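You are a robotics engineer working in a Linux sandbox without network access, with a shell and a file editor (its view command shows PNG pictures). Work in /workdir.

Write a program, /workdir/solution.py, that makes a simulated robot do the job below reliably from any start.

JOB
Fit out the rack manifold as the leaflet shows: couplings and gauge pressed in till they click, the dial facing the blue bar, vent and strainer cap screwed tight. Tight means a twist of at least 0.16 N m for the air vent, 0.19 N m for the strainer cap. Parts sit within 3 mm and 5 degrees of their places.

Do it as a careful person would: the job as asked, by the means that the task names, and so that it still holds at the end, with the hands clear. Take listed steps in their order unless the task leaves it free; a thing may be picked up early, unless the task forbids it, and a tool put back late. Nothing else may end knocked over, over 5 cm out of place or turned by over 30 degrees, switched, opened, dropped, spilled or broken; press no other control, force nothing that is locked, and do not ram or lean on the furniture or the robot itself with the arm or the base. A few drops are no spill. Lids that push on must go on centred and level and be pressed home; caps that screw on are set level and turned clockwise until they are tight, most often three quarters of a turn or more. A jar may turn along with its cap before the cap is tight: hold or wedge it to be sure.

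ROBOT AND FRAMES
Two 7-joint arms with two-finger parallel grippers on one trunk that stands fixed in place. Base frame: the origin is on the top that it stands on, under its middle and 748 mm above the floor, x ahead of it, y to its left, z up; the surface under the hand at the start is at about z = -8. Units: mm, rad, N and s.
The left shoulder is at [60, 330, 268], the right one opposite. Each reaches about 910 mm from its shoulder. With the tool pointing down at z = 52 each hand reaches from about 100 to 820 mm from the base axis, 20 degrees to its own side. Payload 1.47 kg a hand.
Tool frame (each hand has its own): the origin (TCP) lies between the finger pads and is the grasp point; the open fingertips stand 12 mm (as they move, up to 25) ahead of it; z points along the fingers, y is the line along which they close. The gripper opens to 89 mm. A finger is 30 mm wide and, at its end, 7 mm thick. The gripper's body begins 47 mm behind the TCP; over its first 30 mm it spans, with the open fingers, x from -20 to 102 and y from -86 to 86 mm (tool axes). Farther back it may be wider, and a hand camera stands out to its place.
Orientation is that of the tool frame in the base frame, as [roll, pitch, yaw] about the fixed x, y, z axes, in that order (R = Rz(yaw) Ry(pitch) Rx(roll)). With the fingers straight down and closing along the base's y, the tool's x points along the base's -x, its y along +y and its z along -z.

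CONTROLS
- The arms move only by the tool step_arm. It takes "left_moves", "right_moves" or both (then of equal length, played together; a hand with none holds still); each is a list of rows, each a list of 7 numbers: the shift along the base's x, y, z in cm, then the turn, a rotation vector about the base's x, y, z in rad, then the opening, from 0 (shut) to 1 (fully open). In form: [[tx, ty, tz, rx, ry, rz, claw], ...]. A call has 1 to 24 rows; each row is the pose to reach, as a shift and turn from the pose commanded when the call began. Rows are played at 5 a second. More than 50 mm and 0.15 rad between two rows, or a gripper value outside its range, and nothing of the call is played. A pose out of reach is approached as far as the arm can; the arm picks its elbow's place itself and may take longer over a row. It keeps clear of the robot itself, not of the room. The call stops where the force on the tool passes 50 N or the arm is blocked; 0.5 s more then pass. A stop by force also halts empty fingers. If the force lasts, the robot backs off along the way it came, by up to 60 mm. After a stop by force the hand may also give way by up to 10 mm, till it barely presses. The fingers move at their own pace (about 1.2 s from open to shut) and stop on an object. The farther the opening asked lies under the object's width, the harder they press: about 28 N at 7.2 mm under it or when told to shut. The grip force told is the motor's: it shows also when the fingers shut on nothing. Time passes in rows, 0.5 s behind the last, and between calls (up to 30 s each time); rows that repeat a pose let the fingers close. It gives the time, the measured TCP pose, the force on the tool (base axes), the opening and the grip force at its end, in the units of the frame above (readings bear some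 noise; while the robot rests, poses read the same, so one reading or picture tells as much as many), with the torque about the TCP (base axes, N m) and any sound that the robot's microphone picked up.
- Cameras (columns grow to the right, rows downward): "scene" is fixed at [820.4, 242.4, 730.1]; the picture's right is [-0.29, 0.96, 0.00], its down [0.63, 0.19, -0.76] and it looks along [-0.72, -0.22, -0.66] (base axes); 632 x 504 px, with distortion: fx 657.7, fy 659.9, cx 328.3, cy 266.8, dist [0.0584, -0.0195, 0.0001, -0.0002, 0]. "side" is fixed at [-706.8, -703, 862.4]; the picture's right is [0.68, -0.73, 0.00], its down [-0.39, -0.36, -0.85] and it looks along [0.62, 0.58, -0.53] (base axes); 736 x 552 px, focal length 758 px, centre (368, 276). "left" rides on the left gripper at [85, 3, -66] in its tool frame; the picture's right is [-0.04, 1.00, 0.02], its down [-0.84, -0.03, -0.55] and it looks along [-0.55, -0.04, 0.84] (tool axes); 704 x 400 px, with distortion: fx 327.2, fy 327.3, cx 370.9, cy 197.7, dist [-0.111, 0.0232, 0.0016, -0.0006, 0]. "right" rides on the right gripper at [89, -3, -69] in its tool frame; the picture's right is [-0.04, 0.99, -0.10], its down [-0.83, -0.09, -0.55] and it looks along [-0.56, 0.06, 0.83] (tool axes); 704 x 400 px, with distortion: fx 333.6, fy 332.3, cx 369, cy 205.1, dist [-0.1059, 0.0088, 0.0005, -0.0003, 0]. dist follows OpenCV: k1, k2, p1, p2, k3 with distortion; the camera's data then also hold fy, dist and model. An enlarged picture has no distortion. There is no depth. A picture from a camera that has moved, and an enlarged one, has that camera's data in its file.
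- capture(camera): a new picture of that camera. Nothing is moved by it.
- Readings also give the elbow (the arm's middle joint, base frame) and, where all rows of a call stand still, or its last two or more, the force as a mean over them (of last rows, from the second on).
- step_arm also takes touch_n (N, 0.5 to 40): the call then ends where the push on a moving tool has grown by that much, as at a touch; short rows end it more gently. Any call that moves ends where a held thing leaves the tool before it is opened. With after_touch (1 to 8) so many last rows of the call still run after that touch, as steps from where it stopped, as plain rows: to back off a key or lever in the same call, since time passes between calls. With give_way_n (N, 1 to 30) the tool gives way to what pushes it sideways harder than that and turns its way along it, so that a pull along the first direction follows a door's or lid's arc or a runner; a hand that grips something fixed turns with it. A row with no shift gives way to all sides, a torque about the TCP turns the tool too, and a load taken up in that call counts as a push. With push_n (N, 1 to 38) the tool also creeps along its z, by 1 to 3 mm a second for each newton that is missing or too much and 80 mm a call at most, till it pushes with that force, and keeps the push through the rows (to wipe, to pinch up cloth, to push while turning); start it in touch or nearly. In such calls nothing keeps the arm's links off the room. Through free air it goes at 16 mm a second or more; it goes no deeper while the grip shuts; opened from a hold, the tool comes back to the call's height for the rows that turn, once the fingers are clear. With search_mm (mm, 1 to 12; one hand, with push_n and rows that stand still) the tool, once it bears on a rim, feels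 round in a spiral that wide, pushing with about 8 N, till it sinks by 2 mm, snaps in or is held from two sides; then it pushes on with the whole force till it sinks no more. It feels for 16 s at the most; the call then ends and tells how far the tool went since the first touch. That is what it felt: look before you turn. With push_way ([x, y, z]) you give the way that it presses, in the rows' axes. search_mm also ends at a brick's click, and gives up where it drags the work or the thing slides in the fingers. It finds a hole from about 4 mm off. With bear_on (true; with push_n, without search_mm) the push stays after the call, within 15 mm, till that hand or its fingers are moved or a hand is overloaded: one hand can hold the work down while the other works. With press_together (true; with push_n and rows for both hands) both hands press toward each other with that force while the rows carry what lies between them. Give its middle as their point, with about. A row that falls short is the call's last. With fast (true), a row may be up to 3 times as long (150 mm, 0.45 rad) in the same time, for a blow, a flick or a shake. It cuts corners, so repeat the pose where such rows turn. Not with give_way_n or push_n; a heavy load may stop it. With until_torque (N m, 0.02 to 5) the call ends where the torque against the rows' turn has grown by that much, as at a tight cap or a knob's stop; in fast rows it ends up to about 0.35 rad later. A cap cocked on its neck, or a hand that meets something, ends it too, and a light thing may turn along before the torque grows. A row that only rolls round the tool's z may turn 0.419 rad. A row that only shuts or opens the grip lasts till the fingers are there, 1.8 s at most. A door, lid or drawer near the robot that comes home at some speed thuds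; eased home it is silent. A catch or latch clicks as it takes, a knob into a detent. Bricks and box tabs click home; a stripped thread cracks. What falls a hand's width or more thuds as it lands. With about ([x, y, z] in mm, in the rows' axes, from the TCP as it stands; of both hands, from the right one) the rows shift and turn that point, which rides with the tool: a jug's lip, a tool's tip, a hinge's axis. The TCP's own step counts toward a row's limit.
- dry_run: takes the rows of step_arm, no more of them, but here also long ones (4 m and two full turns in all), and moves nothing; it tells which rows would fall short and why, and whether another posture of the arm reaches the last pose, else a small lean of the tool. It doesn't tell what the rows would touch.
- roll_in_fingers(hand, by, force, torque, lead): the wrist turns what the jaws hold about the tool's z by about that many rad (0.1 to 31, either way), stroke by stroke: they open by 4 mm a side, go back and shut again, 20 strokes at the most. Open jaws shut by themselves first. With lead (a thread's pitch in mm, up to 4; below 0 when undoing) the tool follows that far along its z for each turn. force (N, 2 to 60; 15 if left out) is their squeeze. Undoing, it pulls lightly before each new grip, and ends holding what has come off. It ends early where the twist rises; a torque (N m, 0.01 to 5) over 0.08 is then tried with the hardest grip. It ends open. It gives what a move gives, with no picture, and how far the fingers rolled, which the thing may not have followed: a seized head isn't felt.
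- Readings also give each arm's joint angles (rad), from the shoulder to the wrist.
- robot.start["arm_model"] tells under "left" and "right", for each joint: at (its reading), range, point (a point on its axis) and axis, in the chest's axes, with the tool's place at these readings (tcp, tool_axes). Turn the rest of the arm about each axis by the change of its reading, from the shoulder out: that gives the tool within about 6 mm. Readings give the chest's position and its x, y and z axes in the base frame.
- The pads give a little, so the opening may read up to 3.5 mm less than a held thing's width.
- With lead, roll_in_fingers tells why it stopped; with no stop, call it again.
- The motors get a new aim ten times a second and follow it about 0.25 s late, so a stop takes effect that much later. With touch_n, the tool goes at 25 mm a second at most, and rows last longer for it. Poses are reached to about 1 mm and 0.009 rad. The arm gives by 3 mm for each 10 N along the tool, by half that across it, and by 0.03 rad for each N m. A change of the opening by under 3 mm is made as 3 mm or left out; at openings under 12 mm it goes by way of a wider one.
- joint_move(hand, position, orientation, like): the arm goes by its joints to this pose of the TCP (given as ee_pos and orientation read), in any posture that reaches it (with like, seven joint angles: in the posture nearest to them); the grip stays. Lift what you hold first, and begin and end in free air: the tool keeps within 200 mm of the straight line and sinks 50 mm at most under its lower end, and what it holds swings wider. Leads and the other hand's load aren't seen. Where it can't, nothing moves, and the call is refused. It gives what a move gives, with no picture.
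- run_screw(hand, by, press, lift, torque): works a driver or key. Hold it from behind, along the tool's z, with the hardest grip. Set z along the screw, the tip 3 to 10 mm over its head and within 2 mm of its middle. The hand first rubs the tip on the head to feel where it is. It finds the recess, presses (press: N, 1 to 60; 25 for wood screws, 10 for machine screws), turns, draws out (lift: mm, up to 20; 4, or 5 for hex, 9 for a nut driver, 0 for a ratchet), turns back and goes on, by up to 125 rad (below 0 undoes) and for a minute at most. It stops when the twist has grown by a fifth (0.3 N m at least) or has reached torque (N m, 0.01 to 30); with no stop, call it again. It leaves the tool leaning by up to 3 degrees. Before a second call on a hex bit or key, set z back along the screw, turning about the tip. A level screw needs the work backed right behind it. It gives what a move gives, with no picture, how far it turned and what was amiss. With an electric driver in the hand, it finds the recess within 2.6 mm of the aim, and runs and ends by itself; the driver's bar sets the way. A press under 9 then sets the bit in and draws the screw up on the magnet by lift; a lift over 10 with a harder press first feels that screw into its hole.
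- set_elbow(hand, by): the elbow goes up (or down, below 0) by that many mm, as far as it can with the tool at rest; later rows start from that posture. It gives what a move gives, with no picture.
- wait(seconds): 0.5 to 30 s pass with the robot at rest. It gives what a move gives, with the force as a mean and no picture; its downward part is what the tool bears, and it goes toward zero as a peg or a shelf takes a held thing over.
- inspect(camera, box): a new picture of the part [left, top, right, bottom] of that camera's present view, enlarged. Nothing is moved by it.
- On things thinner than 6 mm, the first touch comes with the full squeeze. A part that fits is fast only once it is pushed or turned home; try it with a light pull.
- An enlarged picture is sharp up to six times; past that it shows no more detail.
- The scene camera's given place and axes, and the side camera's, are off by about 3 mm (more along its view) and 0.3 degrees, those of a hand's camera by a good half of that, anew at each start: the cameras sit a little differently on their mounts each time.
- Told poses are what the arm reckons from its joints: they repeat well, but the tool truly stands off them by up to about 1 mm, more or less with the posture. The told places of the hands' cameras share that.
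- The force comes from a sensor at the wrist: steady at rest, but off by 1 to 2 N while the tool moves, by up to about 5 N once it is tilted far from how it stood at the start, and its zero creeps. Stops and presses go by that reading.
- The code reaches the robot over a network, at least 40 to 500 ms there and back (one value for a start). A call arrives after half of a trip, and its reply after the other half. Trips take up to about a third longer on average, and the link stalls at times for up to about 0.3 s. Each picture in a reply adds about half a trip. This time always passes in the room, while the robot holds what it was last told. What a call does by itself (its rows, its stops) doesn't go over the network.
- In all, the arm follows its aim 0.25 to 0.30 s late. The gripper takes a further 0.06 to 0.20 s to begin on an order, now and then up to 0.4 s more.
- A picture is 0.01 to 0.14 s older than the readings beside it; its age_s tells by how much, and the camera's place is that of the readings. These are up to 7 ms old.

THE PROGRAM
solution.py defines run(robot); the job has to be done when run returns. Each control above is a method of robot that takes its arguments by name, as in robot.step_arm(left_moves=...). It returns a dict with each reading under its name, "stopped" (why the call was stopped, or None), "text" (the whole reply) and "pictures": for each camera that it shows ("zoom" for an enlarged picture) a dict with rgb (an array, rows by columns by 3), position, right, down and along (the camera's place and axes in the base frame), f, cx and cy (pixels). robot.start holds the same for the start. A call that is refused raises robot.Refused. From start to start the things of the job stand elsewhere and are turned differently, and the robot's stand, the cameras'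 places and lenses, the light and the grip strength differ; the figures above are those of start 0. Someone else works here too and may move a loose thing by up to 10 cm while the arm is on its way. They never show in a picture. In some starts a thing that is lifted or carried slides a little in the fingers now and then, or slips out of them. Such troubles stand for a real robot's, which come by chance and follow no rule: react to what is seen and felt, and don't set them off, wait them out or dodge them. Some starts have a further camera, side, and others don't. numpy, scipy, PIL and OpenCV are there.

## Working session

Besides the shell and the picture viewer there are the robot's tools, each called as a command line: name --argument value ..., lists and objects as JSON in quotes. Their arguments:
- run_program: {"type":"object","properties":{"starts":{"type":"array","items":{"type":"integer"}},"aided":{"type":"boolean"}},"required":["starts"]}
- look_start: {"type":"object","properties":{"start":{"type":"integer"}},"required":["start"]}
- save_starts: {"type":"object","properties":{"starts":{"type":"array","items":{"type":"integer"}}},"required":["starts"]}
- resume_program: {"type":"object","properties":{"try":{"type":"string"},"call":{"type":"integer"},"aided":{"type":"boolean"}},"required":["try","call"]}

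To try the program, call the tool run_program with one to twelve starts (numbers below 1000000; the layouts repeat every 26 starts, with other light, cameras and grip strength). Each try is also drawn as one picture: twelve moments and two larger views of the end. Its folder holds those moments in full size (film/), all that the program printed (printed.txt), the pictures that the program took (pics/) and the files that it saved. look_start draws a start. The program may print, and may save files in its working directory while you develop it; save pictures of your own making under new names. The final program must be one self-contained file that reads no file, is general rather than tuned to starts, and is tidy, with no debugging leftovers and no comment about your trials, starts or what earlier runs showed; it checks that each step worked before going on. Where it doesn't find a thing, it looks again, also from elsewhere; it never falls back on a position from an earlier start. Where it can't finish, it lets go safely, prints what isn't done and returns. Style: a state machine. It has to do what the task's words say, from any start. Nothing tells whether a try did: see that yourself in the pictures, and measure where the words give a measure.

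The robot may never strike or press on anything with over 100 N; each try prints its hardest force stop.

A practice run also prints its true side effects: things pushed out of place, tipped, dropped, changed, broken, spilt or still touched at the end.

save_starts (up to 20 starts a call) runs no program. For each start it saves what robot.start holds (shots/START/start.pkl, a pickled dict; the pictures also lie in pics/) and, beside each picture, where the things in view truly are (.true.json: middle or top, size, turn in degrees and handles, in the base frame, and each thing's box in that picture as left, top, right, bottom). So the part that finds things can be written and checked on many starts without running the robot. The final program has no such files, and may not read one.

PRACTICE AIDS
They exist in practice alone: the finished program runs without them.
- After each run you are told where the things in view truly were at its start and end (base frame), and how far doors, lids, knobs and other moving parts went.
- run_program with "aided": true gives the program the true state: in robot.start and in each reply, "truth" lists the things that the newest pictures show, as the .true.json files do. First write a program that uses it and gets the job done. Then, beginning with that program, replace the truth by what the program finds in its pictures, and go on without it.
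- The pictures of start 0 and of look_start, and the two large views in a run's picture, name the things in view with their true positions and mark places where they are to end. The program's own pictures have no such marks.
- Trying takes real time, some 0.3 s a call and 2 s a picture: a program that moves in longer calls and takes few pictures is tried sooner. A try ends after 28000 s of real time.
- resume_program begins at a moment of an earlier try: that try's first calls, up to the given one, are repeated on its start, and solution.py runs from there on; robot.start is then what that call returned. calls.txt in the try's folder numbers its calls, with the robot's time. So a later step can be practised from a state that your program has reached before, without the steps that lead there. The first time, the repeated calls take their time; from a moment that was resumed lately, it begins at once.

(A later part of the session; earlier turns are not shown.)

```bash
cd /workdir && ls && ls src tools exp runs && cat src/00_head.py src/05_dbg.py src/10_geometry.py src/20_arm.py
```

```text
exp
pics
runs
shots
solution.py
src
start0
tools
view
exp:
base.py
base2.py
e1.py
e2.py
e3.py
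e4.py
e5.py
e6.py
mk.sh

runs:
003_start0
005_start0
006_start0
007_start0
008_start0
009_start0
010_start0
011_start0

src:
00_head.py
05_dbg.py
10_geometry.py
20_arm.py
30_view.py
40_rig.py
50_plan.py

tools:
cam.py
carve.py
fitc.py
leaf.py
meas1.py
mont.py
ov.py
selfc.py
truth.py
import cv2
import numpy as np
from scipy import ndimage
from scipy.optimize import least_squares
from scipy.sparse.csgraph import dijkstra
from scipy.spatial.transform import Rotation

import pickle as _pickle, time as _time
np.set_printoptions(suppress=True, linewidth=200, precision=2)
class DBG:
    views = []; notes = []; t0 = _time.time(); rig = None; n = 0; f = None; truth = {}; off = False
    @classmethod
    def log(c, *a):
        if c.off: return print(*a) if c.off == 'print' else None
        if c.f is None: c.f = open('log.txt', 'w')
        print('[%d %.0fs cpu%.0f real%.0f]' % (c.n, c.rig.readings['time'] if c.rig else 0, _time.process_time(), _time.time() - c.t0), *[round(float(x), 2) if isinstance(x, (float, np.floating)) else x for x in a], file=c.f, flush=True)
    @classmethod
    def call(c, rig, control, args, r):
        c.rig = rig; c.n += 1
        if 'truth' in r: c.truth = r['truth']
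        if control in ('capture', 'inspect'): return
        h = args.get('hand') or ('left' if 'left_moves' in args else 'right')
        ex = {k: v for k, v in r.items() if not k.startswith(('stopped', 'text', 'time', 'truth', 'pictures', 'chest', 'left_', 'right_')) and 'joints allow' not in k}
        op = {k: v for k, v in args.items() if k not in ('hand', 'left_moves', 'right_moves', 'position', 'orientation', 'like')}
        if control == 'dry_run': return c.log('  . dry', ex)
        c.log('  .', control[:5], h[0], op or '', r[h + '_ee_pos'], 'F', r[h + '_force'], 'T', r[h + '_ft_torque'], 'w', r[h + '_width'], r[h + '_gripper_force'], 'q', np.round(r[h + '_joint angles'], 2), (r['stopped'] or '')[:130], ex or '')
    @classmethod
    def view(c, v):
        v.n = c.n; c.views.append(dict(n=c.n, camera=v.camera, pose=v.pose.copy(), told=v.told, balls=v.robot_balls.astype(np.float32), truth=c.truth))
    @classmethod
    def note(c, tag, **k): c.notes.append(dict(tag=tag, n=c.n, **k))
    @classmethod
    def dump(c): _pickle.dump(dict(views=c.views, notes=c.notes), open('dbg.pkl', 'wb'))


# ----------------------------------------------------------------------------
# Geometry
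# ----------------------------------------------------------------------------
EX, EY, UP = np.eye(3)


def norm(v):
    return np.linalg.norm(v, axis=-1)


def unit(v):
    v = np.asarray(v, float)
    return v / np.maximum(norm(v), 1e-9)[..., None]


def level(angle):
    """The level unit vector that has this heading."""
    return np.array([np.cos(angle), np.sin(angle), 0.0])


def heading(v):
    return float(np.arctan2(v[1], v[0]))


def wrap(angle):
    return (angle + np.pi) % (2 * np.pi) - np.pi


def around(count):
    return np.arange(count) * 2 * np.pi / count


def angle_between(a, b):
    return float(np.arccos(np.clip(unit(a) @ unit(b), -1, 1)))


def turn(vector):
    return Rotation.from_rotvec(vector).as_matrix()


def turn_between(start, end):
    """Rotation vector, in base axes, from the axes of one pose to those of another."""
    return Rotation.from_matrix(end[..., :3, :3] @ np.swapaxes(start[..., :3, :3], -1, -2)).as_rotvec()


def axes_from(z, x):
    """Right-handed axes with the given z and with x as near as may be to the given x."""
    z = unit(z)
    y = np.cross(z, x)
    if norm(y) < 1e-6:
        y = np.cross(z, np.roll(z, 1) * [1, -1, 1])
    y = unit(y)
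    return np.stack([np.cross(y, z), y, z], 1)


def pose_of(axes, place):
    pose = np.eye(4)
    pose[:3, :3], pose[:3, 3] = axes, place
    return pose


def inverse(pose):
    return pose_of(pose[:3, :3].T, -pose[:3, :3].T @ pose[:3, 3])


def carry(pose, points):
    return np.asarray(points, float) @ pose[:3, :3].T + pose[:3, 3]


def shifted(pose, shift):
    return pose_of(pose[:3, :3], pose[:3, 3] + shift)


def turned(pose, vector, about=None):
    about = pose[:3, 3] if about is None else about
    axes = turn(vector)
    return pose_of(axes @ pose[:3, :3], about + axes @ (pose[:3, 3] - about))


class Box:
    def __init__(self, pose, low, high):
        low, high = np.array(low, float), np.array(high, float)
        self.centre, self.axes, self.half = carry(pose, (low + high) / 2), pose[:3, :3], (high - low) / 2
        self.extent = np.abs(self.axes) @ self.half

    def distance(self, points):
        out = np.abs((points - self.centre) @ self.axes) - self.half
        return norm(np.maximum(out, 0)) + np.minimum(out.max(-1), 0)


class Drum:
    def __init__(self, start, end, radius):
        start, end = np.array(start, float), np.array(end, float)
        self.centre, self.axis = (start + end) / 2, unit(end - start)
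        self.half, self.radius = norm(end - start) / 2, radius
        self.extent = np.abs(self.axis) * self.half + radius * np.sqrt(np.maximum(1 - self.axis ** 2, 0))

    def distance(self, points):
        offset = points - self.centre
        along = offset @ self.axis
        side = np.sqrt(np.maximum((offset ** 2).sum(-1) - along ** 2, 0)) - self.radius
        end = np.abs(along) - self.half
        return np.hypot(np.maximum(side, 0), np.maximum(end, 0)) + np.minimum(np.maximum(side, end), 0)


def clearance(solids, centres, radii, enough=40.0):
    """Least gap between each set of balls (one set a row) and the solids, capped at `enough`."""
    points = centres.reshape(-1, 3)
    radius = np.broadcast_to(radii, centres.shape[:-1]).reshape(-1)
    gap = np.full(len(points), enough)
    columns = np.ascontiguousarray(points.T, np.float32)
    reach = (radius + enough).astype(np.float32)
    for solid in solids:
        near = np.flatnonzero(np.abs(columns[1] - solid.centre[1]) < reach + solid.extent[1])
        for k in (0, 2):
            near = near[np.abs(columns[k, near] - solid.centre[k]) < reach[near] + solid.extent[k]]
        if len(near):
            gap[near] = np.minimum(gap[near], solid.distance(points[near]) - radius[near])
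    return gap.reshape(centres.shape[:-1]).min(-1)


# ----------------------------------------------------------------------------
# The robot's body: shape and kinematics
# ----------------------------------------------------------------------------
HANDS = ("left", "right")
FULL_OPENING = 88.7
PAD_HALF_WIDTH = 16.0
JOINT_MARGIN = 0.14
JOINT_STIFFNESS = np.array([1500, 1150, 750, 780, 800, 700, 800.0])  # N m per rad


def other(hand):
    return HANDS[hand == "left"]


def tip_reach(opening):
    """How far the fingertips stand ahead of the TCP at this opening."""
    return float(np.interp(opening, [0, 15, 30, 45, 60, 75, 89], [24.2, 24.8, 24.6, 23.4, 21.0, 17.2, 12.0]))


def finger_balls(opening):
    """Balls (x, y, z, radius; tool frame) that cover both fingers and their links."""
    tip, face = tip_reach(opening), opening / 2
    balls = [(x, face + 3.2, tip - z, 3.3) for x in (-13, -6.5, 0, 6.5, 13) for z in (3.1, 9)]
    balls += [(x, face + 3.2, tip - z, 3.5) for x in (-13, 0, 13) for z in (16, 23, 30, 37)]
    balls += [(x, face + 8.5, tip - z, 4.3) for x in (-4, 4) for z in (12, 20, 28, 36)]
    balls += [(x, face + 9.5, tip - 46, 8.5) for x in (-7, 7)]
    balls += [(0, face + 26, tip - 61, 11), (0, face + 43 - opening / 8, tip - 69 - opening / 8, 11)]
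    balls = np.array(balls)
    return np.vstack([balls, balls * [1, -1, 1, 1]])


def palm_balls(mount):
    """Balls that cover the gripper's body and the camera on its mount (tool frame)."""
    camera = mount[:3, 3] - 15 * mount[:3, 2]
    balls = [(x, y, -61, 15) for x in (-11, 11) for y in (-36, -12, 12, 36)]
    balls += [(0, y, -85, 31) for y in (-24, 0, 24)] + [(0, y, -115, 37) for y in (-16, 16)]
    balls += [(0, 0, -147, 46), (0, 0, -180, 42), (0, 42, -172, 16), (-42, 0, -94, 23), (-42, 0, -116, 23)]
    balls += [(*camera, 21), (*((camera + [37, 0, -125]) / 2), 14)]
    return np.array(balls)


def stand_solids(arms):
    """The post between the arms, and the plate and column under each arm."""
    solids = [Drum([0, 0, -30], [0, 0, 45], 53), Drum([0, 0, 0], [0, 0, 90], 40),
              Box(np.eye(4), [-118, -30, 78], [72, 30, 110]), Drum([0, 0, 100], [-210, 0, 920], 27)]
    for arm in arms:
        foot = arm.shoulder * [1, 1, 0]
        solids += [Box(pose_of(np.eye(3), foot), [-93, -67, -30], [82, 67, 1]),
                   Drum(foot, foot + 12 * UP, 64), Drum(foot, arm.shoulder, 50)]
    return solids


class Arm:
    """Kinematics of one arm, for many postures at a time."""

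    def __init__(self, model, chest):
        self.at = np.array(model["at"])
        self.low, self.high = np.array(model["range"]).T
        self.points = carry(chest, model["point"])
        self.axes = unit(model["axis"]) @ chest[:3, :3].T
        tool_axes = Rotation.from_matrix(np.array(model["tool_axes"]).T).as_matrix()
        self.tool = chest @ pose_of(tool_axes, model["tcp"])
        self.cross = np.array([np.cross(axis, np.eye(3)).T for axis in self.axes])
        self.shoulder = self.points[0]
        self.sense = np.sign(self.axes[0, 2])

    def chain(self, joints):
        """Points and axes of the joints, and the tool's pose, for each row of joint angles."""
        count = len(joints)
        sine, versine = np.sin(joints - self.at), 1 - np.cos(joints - self.at)
        axes = np.broadcast_to(np.eye(3), (count, 3, 3))
        place, last = np.broadcast_to(self.points[0], (count, 3)), self.points[0]
        points, directions = np.empty((count, 7, 3)), np.empty((count, 7, 3))
        for k, cross in enumerate(self.cross):
            place, last = place + axes @ (self.points[k] - last), self.points[k]
            points[:, k], directions[:, k] = place, axes @ self.axes[k]
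            axes = axes @ (np.eye(3) + sine[:, k, None, None] * cross + versine[:, k, None, None] * (cross @ cross))
        tool = np.tile(np.eye(4), (count, 1, 1))
        tool[:, :3, :3], tool[:, :3, 3] = axes @ self.tool[:3, :3], place + axes @ (self.tool[:3, 3] - last)
        return points, directions, tool

    def link_balls(self, points, directions):
        """Centres and radii of balls that cover the links from the shoulder to the flange."""
        shoulder, upper, elbow, wrist, flange = (points[:, k] for k in (0, 2, 3, 4, 6))
        at_shoulder, at_elbow, forearm, at_wrist, tool = (self.sense * directions[:, k] for k in (1, 3, 4, 5, 6))
        rise = unit(upper - shoulder)
        balls = [(shoulder + aside * at_shoulder + along * rise, radius) for aside, along, radius in (
            (0, 0, 56), (68, 0, 56), (72, 52, 52), (68, 105, 56), (0, 105, 54), (0, 160, 50), (0, 220, 52))]
        balls += [(elbow + 8 * at_elbow, 56), (elbow - 58 * at_elbow, 56)]
        balls += [(wrist - aside * at_elbow - back * forearm, radius) for aside, back, radius in (
            (58, 270, 56), (0, 255, 50), (0, 200, 47), (0, 150, 47))]
        balls += [(wrist - aside * at_wrist - back * forearm, radius) for aside, back, radius in (
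            (42, 105, 44), (58, 55, 40), (50, 0, 48), (-5, 0, 48))]
        balls += [(flange - 100 * tool, 48), (flange - 55 * tool, 43)]
        return np.stack([centre for centre, _ in balls], 1), np.array([radius for _, radius in balls], float)

    def solve(self, poses, joints, rounds=8):
        """Joint angles that reach the poses by least movement from `joints`, and which of them do."""
        joints = np.array(joints, float)
        open_rows = np.arange(len(joints))
        for count in range(rounds + 1):
            points, directions, tool = self.chain(joints[open_rows])
            goal = poses[open_rows]
            error = np.hstack([(goal[:, :3, 3] - tool[:, :3, 3]) / 300, turn_between(tool, goal)])
            busy = norm(error) > 1.5e-3
            open_rows = open_rows[busy]
            if count == rounds or not len(open_rows):
                break
            sweep = np.cross(directions[busy], tool[busy, None, :3, 3] - points[busy]) / 300
            effect = np.concatenate([sweep, directions[busy]], 2)
            gram = np.swapaxes(effect, 1, 2) @ effect + 2e-3 * np.eye(6)
            step = (effect @ np.linalg.solve(gram, error[busy, :, None]))[..., 0]
            joints[open_rows] += step / np.maximum(np.abs(step).max(1, keepdims=True) / 0.5, 1)
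        reached = np.ones(len(joints), bool)
        reached[open_rows] = False
        return joints, reached

    def postures(self, poses):
        """Postures of several kinds that reach the poses: (index of the pose, joint angles)."""
        offset = poses[:, :3, 3] - 240 * poses[:, :3, 2] - self.shoulder
        kinds = [(swing, roll) for swing in (0, -0.9, 0.9) for roll in (0, -1.7, 1.7)]
        index = np.repeat(np.flatnonzero(norm(offset) < 720), len(kinds))
        if not len(index):
            return index, np.empty((0, 7))
        swing, roll = np.tile(kinds, (len(index) // len(kinds), 1)).T
        span = norm(offset[index])
        seeds = np.zeros((len(index), 7))
        seeds[:, 0] = self.sense * np.arctan2(offset[index, 1], offset[index, 0]) + swing
        seeds[:, 1] = np.interp(span, [150, 400, 650], [-1.0, 0.1, 1.0])
        seeds[:, 2], seeds[:, 4], seeds[:, 5] = -0.8 * swing, roll, 1.2
        seeds[:, 3] = np.interp(span, [150, 400, 650], [2.7, 1.9, 0.8])
        tool = self.chain(seeds)[2]
        wanted = poses[index, :3, 0]
        seeds[:, 6] = self.sense * np.arctan2((wanted * tool[:, :3, 1]).sum(1), (wanted * tool[:, :3, 0]).sum(1))
        joints, reached = self.solve(poses[index], seeds, 20)
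        middle = (self.low + self.high) / 2
        joints = middle + wrap(joints - middle)
        good = reached & (self.room(joints) > JOINT_MARGIN)
        return index[good], joints[good]

    def room(self, joints):
        """How far the joint that is nearest to a limit stays from it."""
        return np.minimum(joints - self.low, self.high - joints).min(-1)

    def strain(self, joints):
        """A cost for postures that are near a limit, near a singular pose or much twisted."""
        near_limit = np.maximum(0.55 - np.minimum(joints - self.low, self.high - joints), 0).sum(-1)
        singular = np.maximum(0.45 - np.abs(joints[..., 5]), 0) + np.maximum(0.9 - joints[..., 3], 0)
        return 3 * near_limit + 3 * singular + 0.25 * joints[..., 2] ** 2 + 0.06 * joints[..., 4] ** 2

    def compliance(self, joints):
        """The shift (mm) and turn (rad) of the tool for each N and N m that acts on it."""
        points, directions, tool = (item[0] for item in self.chain(joints[None]))
        effect = np.hstack([np.cross(directions, tool[:3, 3] - points) / 1000, directions]).T
        give = effect / JOINT_STIFFNESS @ effect.T
        give[:3] *= 1000
        give[:3, :3] += 0.13 * (np.eye(3) + np.outer(tool[:3, 2], tool[:3, 2]))
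        give[3:, 3:] += 0.03 * np.eye(3)
        return give
```

```bash
cd /workdir && cat src/30_view.py src/40_rig.py src/50_plan.py
```

```text
# ----------------------------------------------------------------------------
# Pictures
# ----------------------------------------------------------------------------
def ramp(value, low, high):
    """Rises from 0 at `low` to 1 at `high` (or falls, where `high` is the smaller)."""
    return np.clip((value - low) / (high - low), 0, 1)


def sample(image, pixels, outside=0.0):
    return ndimage.map_coordinates(image, [pixels[..., 1], pixels[..., 0]], order=1, cval=outside)


class View:
    """A picture and the camera that took it."""

    def __init__(self, picture, camera, correction):
        self.camera = camera
        self.rgb = np.ascontiguousarray(picture["rgb"], np.uint8)
        axes = np.stack([picture["right"], picture["down"], picture["along"]], 1)
        self.told = pose_of(Rotation.from_matrix(axes).as_matrix(), picture["position"])
        self.pose = self.told @ correction
        self.focal = np.array([picture["f"], picture.get("fy", picture["f"])], float)
        self.middle = np.array([picture["cx"], picture["cy"]]) - 0.5
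        self.distortion = np.array(picture.get("dist", np.zeros(5)), float)
        self.size = np.array(self.rgb.shape[1::-1])
        self.robot_balls = np.empty((0, 4))

    @property
    def eye(self):
        return self.pose[:3, 3]

    def depth(self, points):
        return (points - self.eye) @ self.pose[:3, 2]

    def project(self, points):
        local = (np.asarray(points, float) - self.eye) @ self.pose[:3, :3]
        x, y = np.moveaxis(local[..., :2] / np.maximum(local[..., 2:], 1), -1, 0)
        if self.distortion.any():
            k1, k2, p1, p2, k3 = self.distortion
            r2 = np.minimum(x * x + y * y, 3)
            grow = 1 + r2 * (k1 + r2 * (k2 + r2 * k3))
            skew = 2 * np.clip(p1 * y + p2 * x, -0.02, 0.02)
            x, y = x * (grow + skew) + p2 * r2, y * (grow + skew) + p1 * r2
        return np.stack([x, y], -1) * self.focal + self.middle

    def shows(self, points, border=0):
        pixels = self.project(points)
        return ((pixels >= border) & (pixels <= self.size - 1 - border)).all(-1) & (self.depth(points) > 20)

    def rays(self, pixels):
        flat = ((np.asarray(pixels, float) - self.middle) / self.focal).reshape(-1, 1, 2)
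        flat = cv2.undistortPoints(flat, np.eye(3), self.distortion).reshape(np.shape(pixels))
        return flat @ self.pose[:3, :2].T + self.pose[:3, 2]

    def on_level(self, pixels, height):
        rays = self.rays(pixels)
        return self.eye + rays * (height - self.eye[2]) / np.minimum(rays[..., 2:], -1e-3)


# ----------------------------------------------------------------------------
# The robot's controls
# ----------------------------------------------------------------------------
class Setback(Exception):
    """A step did not work as it should."""


class Rig:
    """Sends the calls and keeps the latest readings and the commanded poses."""

    def __init__(self, robot):
        self.robot = robot
        self.readings = dict(robot.start)
        chest_axes = Rotation.from_matrix(np.array(self.readings["chest axes"]).T).as_matrix()
        chest = pose_of(chest_axes, self.readings["chest position"])
        self.arms = {hand: Arm(self.readings["arm_model"][hand], chest) for hand in HANDS}
        self.aim = {hand: self.pose(hand) for hand in HANDS}
        self.jaws = {hand: self.opening(hand) for hand in HANDS}
        self.lenses = dict(self.readings["pictures"])
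        for camera in HANDS + ("scene",):
            if camera not in self.lenses:
                self.lenses[camera] = robot.capture(camera=camera)["pictures"][camera]
        self.corrections = {camera: np.eye(4) for camera in self.lenses}
        self.mounts = {hand: inverse(self.pose(hand)) @ View(self.lenses[hand], hand, np.eye(4)).told
                       for hand in HANDS}
        self.sounds = []

    def pose(self, hand):
        axes = Rotation.from_euler("xyz", self.readings[hand + "_orientation"]).as_matrix()
        return pose_of(axes, self.readings[hand + "_ee_pos"])

    def height(self, hand):
        return self.readings[hand + "_ee_pos"][2]

    def joints(self, hand):
        return np.array(self.readings[hand + "_joint angles"])

    def opening(self, hand):
        return self.readings[hand + "_width"]

    def force(self, hand):
        return np.array(self.readings[hand + "_force"])

    def torque(self, hand):
        return np.array(self.readings[hand + "_ft_torque"])

    def balls(self, hand):
        """Balls (x, y, z, radius) that cover an arm and its hand as they stand."""
        arm = self.arms[hand]
        centres, radii = arm.link_balls(*arm.chain(self.joints(hand)[None])[:2])
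        tool = np.vstack([palm_balls(self.mounts[hand]), finger_balls(self.opening(hand))])
        return np.vstack([np.c_[centres[0], radii], np.c_[carry(self.pose(hand), tool[:, :3]), tool[:, 3]]])

    def call(self, control, **arguments):
        try:
            reply = getattr(self.robot, control)(**arguments)
        except self.robot.Refused as refusal:
            raise Setback(f"{control} was refused: {refusal}") from None
        self.readings.update(reply)
        if reply.get("heard"):
            self.sounds.append(str(reply["heard"]))
        DBG.call(self, control, arguments, reply)  #DBG
        return reply

    def follow(self, hand, poses, **options):
        """Moves through the poses, one a row. Tells whether the move was stopped on its way."""
        claw = float(np.clip(self.jaws[hand] / FULL_OPENING, 0, 1))
        for first in range(0, len(poses), 24):
            start, part = self.aim[hand], poses[first:first + 24]
            rows = [[*((pose - start)[:3, 3] / 10).tolist(), *turn_between(start, pose).tolist(), claw]
                    for pose in part]
            reply = self.call("step_arm", **{hand + "_moves": rows}, **options)
            short = any("out of reach" in key for key in reply)
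            self.aim[hand] = self.pose(hand) if reply["stopped"] or short else part[-1]
            if reply["stopped"]:
                return True
            if short and norm((self.pose(hand) - part[-1])[:3, 3]) > 2:
                raise Setback(f"the {hand} arm fell short of its pose")
        return False

    def glide(self, hand, goal, step=30.0, swing=0.12, rest=0, **options):
        """Moves straight to a pose. Tells whether the move was stopped on its way."""
        start = self.aim[hand]
        shift, spin = (goal - start)[:3, 3], turn_between(start, goal)
        count = max(1, int(np.ceil(max(norm(shift) / step, norm(spin) / swing))))
        poses = [shifted(turned(start, spin * k / count), shift * k / count) for k in range(1, count + 1)]
        return self.follow(hand, poses + [goal] * rest, **options)

    def move(self, hand, goal, step=30.0, rest=0):
        """Moves straight to a pose through free air."""
        if self.glide(hand, goal, step, rest=rest):
            raise Setback(f"the {hand} arm was stopped on its way")

    def rise(self, hand, by, step=30.0):
        self.move(hand, shifted(self.aim[hand], by * UP), step)

    def set_jaws(self, hand, opening):
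        self.jaws[hand] = min(opening, FULL_OPENING)
        self.follow(hand, [self.aim[hand]] * 3)

    def swing(self, hand, joints, goal=None):
        """Moves by the joints to a posture."""
        goal = self.arms[hand].chain(joints[None])[2][0] if goal is None else goal
        angles = Rotation.from_matrix(goal[:3, :3]).as_euler("xyz")
        reply = self.call("joint_move", hand=hand, position=goal[:3, 3].tolist(), orientation=angles.tolist(),
                          like=joints.tolist())
        self.aim[hand] = self.pose(hand) if reply["stopped"] else goal
        if reply["stopped"]:
            raise Setback(f"the {hand} arm was stopped: {reply['stopped']}")

    def bear(self, hand, push, zero, contact):
        """Shifts the aim so that the tool bears straight down on `contact` with `push` N and no side force."""
        missing = push * UP - (self.force(hand) - zero)
        lever = (contact - self.pose(hand)[:3, 3]) / 1000
        change = -self.arms[hand].compliance(self.joints(hand)) @ np.r_[missing, np.cross(lever, missing)]
        return self.glide(hand, shifted(turned(self.aim[hand], change[3:]), change[:3]), step=2.5, rest=2)

    def view_of(self, picture, camera):
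        view = View(picture, camera, self.corrections[camera])
        view.robot_balls = np.vstack([self.balls(hand) for hand in HANDS])
        return view

    def look(self, camera):
        view = self.view_of(self.call("capture", camera=camera)["pictures"][camera], camera)
        DBG.view(view)  #DBG
        return view

    def blind_view(self, camera):
        """The camera's present geometry, without a new picture."""
        view = self.view_of(self.lenses[camera], camera)
        if camera in HANDS:
            view.pose = self.pose(camera) @ self.mounts[camera] @ self.corrections[camera]
        return view

    def zoom(self, camera, points, border):
        """An enlarged picture that shows the points and `border` mm around them."""
        whole, points = self.blind_view(camera), np.atleast_2d(points)
        pixels = whole.project(points)
        spare = (border * whole.focal[0] / np.maximum(whole.depth(points), 20))[:, None]
        low = np.clip((pixels - spare).min(0), 0, whole.size - 16)
        high = np.clip((pixels + spare).max(0) + 1, low + 16, whole.size)
        box = [int(value) for value in (*low, *high)]
        view = self.view_of(self.call("inspect", camera=camera, box=box)["pictures"]["zoom"], camera)
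        DBG.view(view)  #DBG
        return view


# ----------------------------------------------------------------------------
# Planning of clear postures and ways
# ----------------------------------------------------------------------------
TRAVEL_GAP = 10.0


def ball_gap(centres, radii, other_centres, other_radii):
    squares = ((centres ** 2).sum(-1)[..., :, None] + (other_centres ** 2).sum(-1)[..., None, :]
               - 2 * centres @ np.swapaxes(other_centres, -1, -2))
    return (np.sqrt(np.maximum(squares, 0)) - radii[:, None] - other_radii).min((-1, -2))


class Planner:
    """Plans for one arm, with its jaws at a given opening and perhaps a load, among given solids."""

    def __init__(self, rig, hand, solids, opening=None, load=None, other_parked=False):
        self.rig, self.hand, self.arm, self.solids = rig, hand, rig.arms[hand], solids
        opening = max(rig.opening(hand), rig.jaws[hand]) if opening is None else opening
        palm = palm_balls(rig.mounts[hand]) + [0, 0, 0, 3]
        load = np.empty((0, 4)) if load is None else load
        self.tool = np.vstack([palm, finger_balls(opening), load])
        fingers = [(0, side * (opening / 2 + out), tip_reach(opening) - back, 20)
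                   for side in (-1, 1) for out, back in ((4, 12), (30, 65))]
        self.rough_tool = np.vstack([palm[8:], fingers, load])
        self.columns = [Drum(arm.shoulder * [1, 1, 0], arm.shoulder, 74) for arm in rig.arms.values()]
        partner = rig.arms[other(hand)]
        posture = park_posture(partner) if other_parked else rig.joints(other(hand))
        points, directions, tool = partner.chain(posture[None])
        centres, radii = partner.link_balls(points, directions)
        self.partner = (np.vstack([centres[0], carry(tool[0], [[20, 0, -110], [0, 0, -30]])]), np.r_[radii, 100, 90])

    @staticmethod
    def placed(poses, balls):
        return balls[:, :3] @ np.swapaxes(poses[:, :3, :3], 1, 2) + poses[:, None, :3, 3]

    def tool_gap(self, poses, enough=20.0):
        """Gap between the hand alone and the room, for each pose."""
        return clearance(self.solids, self.placed(poses, self.tool), self.tool[:, 3], enough)

    def gap(self, joints):
        """Gap between the whole arm and everything else, for each posture."""
        points, directions, poses = self.arm.chain(joints)
        links, link_radii = self.arm.link_balls(points, directions)
        outer = np.concatenate([links[:, 11:], self.placed(poses, self.rough_tool)], 1)
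        radii = np.r_[link_radii[11:], self.rough_tool[:, 3]]
        own = np.min([clearance(self.columns, outer, radii, 20.0),
                      ball_gap(outer[:, 2:], radii[2:], links[:, :6], link_radii[:6]) - 18,
                      ball_gap(outer[:, 8:], radii[8:], links[:, 9:12], link_radii[9:12]) - 10,
                      ball_gap(outer, radii, *self.partner) - 35,
                      ball_gap(links[:, 5:11], link_radii[5:11], *self.partner) - 35], 0)
        room = np.minimum(self.tool_gap(poses), clearance(self.solids, links[:, 5:], link_radii[5:] + 10, 20.0))
        return np.where(own > 0, room, np.minimum(room, own))

    def trace(self, joints, ways):
        """Follows ways (one a row, each a series of poses) from postures.

        Gives the postures at their ends and the least gap on each; below 0 where the arm cannot follow.
        """
        joints, least = joints.copy(), np.full(len(joints), np.inf)
        for k in range(ways.shape[1]):
            rows = np.flatnonzero(least > 0)
            if not len(rows):
                break
            found, reached = self.arm.solve(ways[rows, k], joints[rows])
            smooth = reached & (self.arm.room(found) > JOINT_MARGIN) & (np.abs(found - joints[rows]).max(1) < 0.7)
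            joints[rows] = found
            least[rows] = np.minimum(least[rows], np.where(smooth, self.gap(found), -1))
        return joints, least

    def reach(self, poses, lift=0.0):
        """Clear postures that come straight down by `lift` onto the poses.

        Gives the index of the pose, the posture above it and a cost, one entry a posture.
        """
        poses = np.asarray(poses).reshape(-1, 4, 4)
        nothing = np.empty(0, int), np.empty((0, 7)), np.empty(0)
        clear = np.flatnonzero(self.tool_gap(poses, 1.0) > 0) if len(poses) else []
        if not len(clear):
            return nothing
        index, joints = self.arm.postures(poses[clear])
        if not len(index):
            return nothing
        gap = self.gap(joints)
        index, joints, gap = clear[index[gap > 0]], joints[gap > 0], gap[gap > 0]
        cost = self.arm.strain(joints) + 2 * ramp(gap, 6, 0)
        if lift and len(index):
            ways = np.repeat(poses[index, None], 4, 1)
            ways[:, :, 2, 3] += lift * np.array([0.15, 0.4, 0.7, 1])
            joints, least = self.trace(joints, ways)
            index, joints, cost = index[least > 0], joints[least > 0], cost[least > 0]
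        if not len(index):
            return nothing
        free = self.gap(joints) > 0.5 * TRAVEL_GAP
        return index[free], joints[free], np.maximum(cost, self.arm.strain(joints))[free]

    def effort(self, joints):
        """A cost for the way from the present posture."""
        return 0.12 * norm((joints - self.rig.joints(self.hand)) * [1, 1, 1, 1, 0.8, 0.8, 0.5])

    def raised(self, joints):
        """Postures with the tool ever higher above where `joints` has it."""
        pose, found = self.arm.chain(joints[None])[2][0], [joints]
        for height in (50, 120, 200, 280):
            posture, reached = self.arm.solve(shifted(pose, height * UP)[None], found[-1][None])
            if not reached[0]:
                break
            found.append(posture[0])
        return found[1:]

    def way(self, goal):
        """Postures that lead from the present one to `goal`, joined by straight lines in joint space."""
        start = self.rig.joints(self.hand)
        ends = np.array([start, goal])
        end_gaps = self.gap(ends)
        upright = []
        for place, joints in zip(self.arm.chain(ends)[2][:, :3, 3], ends):
            swing = self.arm.sense * heading(place - self.arm.shoulder)
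            upright += [[swing, -0.25, 0, 1.75, roll, 1.55, joints[6]] for roll in (0, joints[4])]
        nodes = np.array([start, goal, *self.raised(start), *self.raised(goal), *upright])
        chance = np.random.default_rng(0)
        checked = {}
        for extra in (0, 40, 80, 120):
            share = chance.random((extra, 1))
            strewn = (nodes[chance.integers(len(nodes), size=extra)] * share
                      + nodes[chance.integers(len(nodes), size=extra)] * (1 - share) + chance.normal(0, 0.3, (extra, 7)))
            fresh = strewn if extra else nodes[2:]
            fresh = fresh[(self.arm.room(fresh) > JOINT_MARGIN) & (self.gap(fresh) > TRAVEL_GAP)]
            nodes = np.vstack([nodes if extra else ends, fresh])
            route = self.shortest_clear_route(nodes, end_gaps, checked)
            if route:
                return list(nodes[route[1:]])
        raise Setback(f"no clear way for the {self.hand} arm")

    def shortest_clear_route(self, nodes, end_gaps, checked):
        """The shortest route from node 0 to node 1; an edge is checked only once a route would use it."""
        lengths = norm((nodes[:, None] - nodes) * [1, 1, 1, 1, 0.6, 0.6, 0.3]) + 0.4
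        for _ in range(150):
            for (a, b), clear in checked.items():
                if not clear:
                    lengths[a, b] = lengths[b, a] = np.inf
            before = dijkstra(lengths, indices=0, return_predecessors=True)[1]
            if before[1] < 0:
                return None
            route = [1]
            while route[0]:
                route.insert(0, int(before[route[0]]))
            for a, b in zip(route, route[1:]):
                if (a, b) not in checked:
                    span = np.abs(nodes[b] - nodes[a]).max()
                    share = np.linspace(0, 1, int(span / 0.03) + 2)
                    need = np.full(len(share), TRAVEL_GAP)
                    for node, distance in ((a, share * span), (b, (1 - share) * span)):
                        if node < 2:
                            need = np.minimum(need, end_gaps[node] - 1 + 15 * distance)
                    checked[a, b] = (self.gap(nodes[a] + share[:, None] * (nodes[b] - nodes[a])) >= need).all()
                if not checked[a, b]:
                    break
            else:
                return route
        return None

    def legs(self, start, goal):
        """Cuts a line in joint space into legs on which the tool keeps near a straight line."""
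        share = np.linspace(0, 1, 13)[:, None]
        places = self.arm.chain(start + share * (goal - start))[2][:, :3, 3]
        bow = norm(places - (places[0] + share * (places[-1] - places[0]))).max()
        dip = places[[0, -1], 2].min() - places[:, 2].min()
        if bow < 150 and dip < 35 and np.abs(goal - start).max() < 2.4:
            return [goal]
        middle = (start + goal) / 2
        return self.legs(start, middle) + self.legs(middle, goal)

    def travel(self, goal, pose=None):
        """Brings the arm to the posture `goal` (and the tool exactly to `pose`) on a clear way."""
        for _ in range(3):
            stops = [self.rig.joints(self.hand)] + self.way(goal)
            legs = [leg for a, b in zip(stops, stops[1:]) for leg in self.legs(a, b)]
            for count, leg in enumerate(legs, 1):
                self.rig.swing(self.hand, leg, pose if count == len(legs) else None)
                if np.abs(self.rig.joints(self.hand) - leg).max() > 0.35:
                    DBG.log("posture off", (self.rig.joints(self.hand) - leg).round(2), leg.round(2))  #DBG
                    if count < len(legs):
                        break
            else:
                return
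        raise Setback(f"the {self.hand} arm does not take the planned posture")


def park_posture(arm):
    """High up and turned outward, away from the work and from the other arm."""
    return np.array([arm.sense * np.sign(arm.shoulder[1]) * 1.45, -0.1, 0, 1.8, 0, 1.5, -1.0])
```

```bash
cd /workdir && cat tools/cam.py tools/truth.py tools/mont.py && cat exp/base2.py && cat shots/0/pics/*scene.true.json | head -c 3000; ls shots/0 shots/0/pics
```

```text
import numpy as np, cv2, json, pickle
from PIL import Image
def load(path):
    d=json.load(open(path.replace('.png','.json')))
    d={k:(np.array(v) if isinstance(v,list) else v) for k,v in d.items()}
    d['rgb']=np.array(Image.open(path).convert('RGB')); return d
def project(p,X):
    X=np.asarray(X,float); d=X-p['position']
    z=d@p['along']; x=d@p['right']/z; y=d@p['down']/z
    if 'dist' in p:
        k1,k2,p1,p2,k3=p['dist']; r2=x*x+y*y; g=1+k1*r2+k2*r2**2+k3*r2**3
        x,y=x*g+2*p1*x*y+p2*(r2+2*x*x), y*g+p1*(r2+2*y*y)+2*p2*x*y
    return np.stack([p['f']*x+p['cx'],p.get('fy',p['f'])*y+p['cy']],-1)
def ray(p,uv):
    uv=np.asarray(uv,float)
    x=(uv[...,0]-p['cx'])/p['f']; y=(uv[...,1]-p['cy'])/p.get('fy',p['f'])
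    if 'dist' in p:
        xy=cv2.undistortPoints(np.stack([x,y],-1).reshape(-1,1,2),np.eye(3),np.array(p['dist'],float)).reshape(uv.shape); x,y=xy[...,0],xy[...,1]
    return x[...,None]*p['right']+y[...,None]*p['down']+p['along']
def rect(p,O,U,V,w,h):
    i,j=np.meshgrid(np.arange(w),np.arange(h))
    X=np.asarray(O,float)+i[...,None]*np.asarray(U,float)+j[...,None]*np.asarray(V,float)
    uv=(project(p,X)-0.5).astype(np.float32)
    return cv2.remap(p['rgb'],uv[...,0],uv[...,1],cv2.INTER_CUBIC)
def grid(p,O,U,V,ur,vr,k,step=10):
    """plane picture with a mm grid; U,V unit vectors; k px/mm"""
    O,U,V=map(lambda a:np.asarray(a,float),(O,U,V))
    w,h=int((ur[1]-ur[0])*k),int((vr[1]-vr[0])*k)
    im=rect(p,O+U*ur[0]+V*vr[0],U/k,V/k,w,h)
    im=(255*(im/255.)**0.55).astype(np.uint8); g=im.copy()
    for u in range(int(np.ceil(ur[0]/step))*step,int(ur[1]),step):
        x=int((u-ur[0])*k); cv2.line(g,(x,0),(x,h),(255,0,255) if u==0 else (255,255,0),1)
    for v in range(int(np.ceil(vr[0]/step))*step,int(vr[1]),step):
        y=int((v-vr[0])*k); cv2.line(g,(0,y),(w,y),(255,0,255) if v==0 else (255,255,0),1)
    im=cv2.addWeighted(im,.65,g,.35,0)
    for u in range(int(np.ceil(ur[0]/step))*step,int(ur[1]),step): cv2.putText(im,str(u),(int((u-ur[0])*k)+1,10),0,.35,(255,0,0),1)
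    for v in range(int(np.ceil(vr[0]/step))*step,int(vr[1]),step): cv2.putText(im,str(v),(0,int((v-vr[0])*k)-1),0,.35,(255,0,0),1)
    return im
def hcat(ims):
    h=max(i.shape[0] for i in ims); return np.hstack([np.pad(i,((0,h-i.shape[0]),(0,2),(0,0))) for i in ims])
def vcat(ims):
    w=max(i.shape[1] for i in ims); return np.vstack([np.pad(i,((0,2),(0,w-i.shape[1]),(0,0))) for i in ims])
def save(im,n='m1'): Image.fromarray(im).save(f'/workdir/view/{n}.png')
import json,glob
def things(i):
    out={}
    for f in glob.glob(f'/workdir/shots/{i}/pics/*.true.json'):
        for t in json.load(open(f))['things']:
            t=dict(t);t.pop('box',None)
            out[(t['name'],tuple(t.get('centre',t.get('top',[]))))]=t
    return sorted(out.values(),key=lambda t:t['name'])
import sys
from PIL import Image, ImageDraw
def mont(files, out, cols, scale=1.0, crop=None, labels=None):
    ims=[Image.open(f).convert('RGB') if isinstance(f,str) else Image.fromarray(f) for f in files]
    if crop: ims=[i.crop(crop) for i in ims]
    ims=[i.resize((int(i.width*scale),int(i.height*scale)),Image.LANCZOS) for i in ims]
    w=max(i.width for i in ims);h=max(i.height for i in ims)
    rows=(len(ims)+cols-1)//cols
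    M=Image.new('RGB',(w*cols,h*rows))
    d=ImageDraw.Draw(M)
    for k,i in enumerate(ims):
        M.paste(i,((k%cols)*w,(k//cols)*h))
        lab = labels[k] if labels else (files[k][-32:] if isinstance(files[k],str) else str(k))
        d.text(((k%cols)*w+3,(k//cols)*h+3),str(lab),fill=(255,255,0))
    M.save(out)
if __name__=='__main__':
    mont(sys.argv[4:],sys.argv[1],int(sys.argv[2]),float(sys.argv[3]))
class X(B):
    def __init__(s,robot,z0):
        super().__init__(robot); s.z0=z0
        s.arm={h:Arm(robot.start['arm_model'][h],pose_of(np.eye(3),robot.start['chest position'])) for h in HANDS}
    def q(s,h): return np.array(s.s[h+'_joint angles'])
    def go(s,h,T):
        A=s.arm[h]; i,q=A.postures(T[None]); k=np.argmin(norm(q-s.q(h))+.5*np.abs(q[:,2])+.3*np.abs(q[:,4])-3*np.minimum(A.room(q),.6)); q=q[k]; q0=s.q(h)
        n=int(np.abs(q-q0).max()/1.5)+1
        for f in np.arange(1,n+1)/n:
            qq=q0+(q-q0)*f; TT=A.chain(qq[None])[2][0] if f<1 else T
            s.jm(h,TT[:3,3],TT[:3,:3],qq)
    def lin(s,h,T,**kw):
        A=s.arm[h]; pred=A.solve(T[None],s.q(h)[None],20)[0][0]
        r=s.move(h,T[:3,3],T[:3,:3],**kw)
        if np.abs(s.q(h)-pred).max()>.25: print('   drift',(s.q(h)-pred).round(2))
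        return r
    def T(s,h): return pose_of(s.cmd[h][1],s.cmd[h][0])
    def Tm(s,h): return pose_of(s.pose(h)[1],s.pose(h)[0])
PORT={'r1':[244.75,16.73],'r2':[249.49,-33.47],'r3':[254.4,-83.5],'g':[264.56,-188.67],'v':[207.44,-226.42],'s':[200.9,-158.8]}
def lying_grasp(c,yaw,L,s_grip,th,w,z0,clear=1.5):
    a=level(np.radians(yaw)); tip=np.array(c,float)+a*L/2; th=np.radians(th)
    R=frame(a*np.sin(th)-UP*np.cos(th),a*np.cos(th)+UP*np.sin(th))
    corner=tip-a*s_grip; corner[2]=z0+clear
    T=pose_of(R,corner-R@[-16,0,tip_reach(w)])
    part=pose_of(frame(-a,-UP),tip)
    return T,inverse(T)@part

def best(b,h,Ts):
    A=b.arm[h]; i,q=A.postures(np.array(Ts)); k=np.argmax(np.minimum(A.room(q),.5)+np.minimum(np.abs(q[:,5]),.7)-.1*np.abs(q[:,2])-.05*norm(q-b.q(h))); print('posture',i[k],q[k].round(2)); return Ts[i[k]]
def tr(b,name,near):
    ts=[t for t in b.r.capture(camera='scene')['truth'] if name in t['name']]
    t=min(ts,key=lambda t:norm(np.array(t['centre'][:2])-near[:2])) if ts else None; print('TRUTH',t and (t['centre'],t['yaw'],t['tilt'],t['foot_top_z']))
def down(p,az): return pose_of(frame([0,0,-1],level(np.radians(az))),p)
def give(b,h):
    P,D,T=b.arm[h].chain(b.q(h)[None]); J=np.hstack([np.cross(D[0],T[0,:3,3]-P[0])/1000,D[0]]).T
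    C=J@np.diag(1/np.array([1500,1150,750,780,800,700,800.]))@J.T; C[:3]*=1000; z=T[0,:3,2]
    C[:3,:3]+=.13*(np.eye(3)+np.outer(z,z)); C[3:,3:]+=.03*np.eye(3); return C
def wr(b,h): return np.r_[b.s[h+'_force'],b.s[h+'_ft_torque']]
def press(b,h,fs,w0,at):
    R0=b.T(h)
    for f in fs:
        F=np.array([0,0,f])-(wr(b,h)-w0)[:3]; d=-give(b,h)@np.r_[F,np.cross((at-b.pose(h)[0])/1000,F)]
        r=b.lin(h,shifted(turned(b.T(h),d[3:]),d[:3]),step=2,hold=2,tag=f'press{f}')
        if 'click' in r['text']: print([l for l in r['text'].split('\n') if 'click' in l])
{"time_s": 0.0, "things": [{"name": "mesh strainer", "centre": [165.0, -204.0, 16.0], "size": [23.0, 23.0, 48.0], "yaw": 114.0, "tilt": 0, "foot_top_z": [-8.0, 40.0], "box": [169, 279, 179, 292]}, {"name": "blue port coupling", "centre": [120.0, 71.0, 3.0], "size": [22.0, 22.0, 55.0], "yaw": 153.0, "tilt": 90, "foot_top_z": [-8.0, 14.0], "box": [338, 302, 369, 329]}, {"name": "blue port coupling", "centre": [263.0, 164.0, 3.0], "size": [22.0, 22.0, 55.0], "yaw": 79.0, "tilt": 90, "foot_top_z": [-8.0, 14.0], "box": [371, 387, 413, 414]}, {"name": "blue port coupling", "centre": [106.0, -14.0, 3.0], "size": [22.0, 22.0, 55.0], "yaw": 46.0, "tilt": 90, "foot_top_z": [-8.0, 14.0], "box": [291, 283, 317, 311]}, {"name": "red port coupling", "centre": [318.0, 253.0, 3.0], "size": [22.0, 22.0, 55.0], "yaw": 46.0, "tilt": 90, "foot_top_z": [-8.0, 14.0], "box": [433, 431, 470, 473]}, {"name": "red port coupling", "centre": [269.0, 379.0, 3.0], "size": [22.0, 22.0, 55.0], "yaw": 96.0, "tilt": 90, "foot_top_z": [-8.0, 14.0], "box": [534, 435, 582, 458]}, {"name": "red port coupling", "centre": [39.0, 236.0, 3.0], "size": [22.0, 22.0, 55.0], "yaw": 109.0, "tilt": 90, "foot_top_z": [-8.0, 14.0], "box": [450, 295, 488, 309]},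 {"name": "strainer cap", "centre": [97.0, -213.0, 4.0], "size": [42.0, 42.0, 24.0], "yaw": -113.0, "tilt": 0, "foot_top_z": [-8.0, 16.0], "box": [178, 256, 205, 280]}, {"name": "air vent", "centre": [200.0, -343.0, 5.0], "size": [27.0, 27.0, 51.0], "yaw": -55.0, "tilt": 90, "foot_top_z": [-8.0, 18.0], "box": [70, 284, 105, 303]}, {"name": "push-in gauge", "centre": [62.0, -134.0, 2.0], "size": [45.0, 21.0, 78.0], "yaw": -7.0, "tilt": 90, "foot_top_z": [-8.0, 13.0], "box": [222, 250, 267, 277]}, {"name": "manifold leaflet", "centre": [481.0, -8.0, 128.0], "size": [431.0, 198.0, 272.0], "yaw": -95.0, "tilt": 0, "foot_top_z": [-8.0, 264.0], "box": [-11, 358, 409, 539]}, {"name": "thread tape roll", "centre": [577.0, 299.0, -1.0], "size": [54.0, 54.0, 15.0], "yaw": -106.0, "tilt": 0, "foot_top_z": [-8.0, 7.0]}]}shots/0:
pics
start.pkl

shots/0/pics:
000_left.json
000_left.png
000_left.true.json
000_right.json
000_right.png
000_right.true.json
000_scene.json
000_scene.png
000_scene.true.json
000_side.json
000_side.png
000_side.true.json
```

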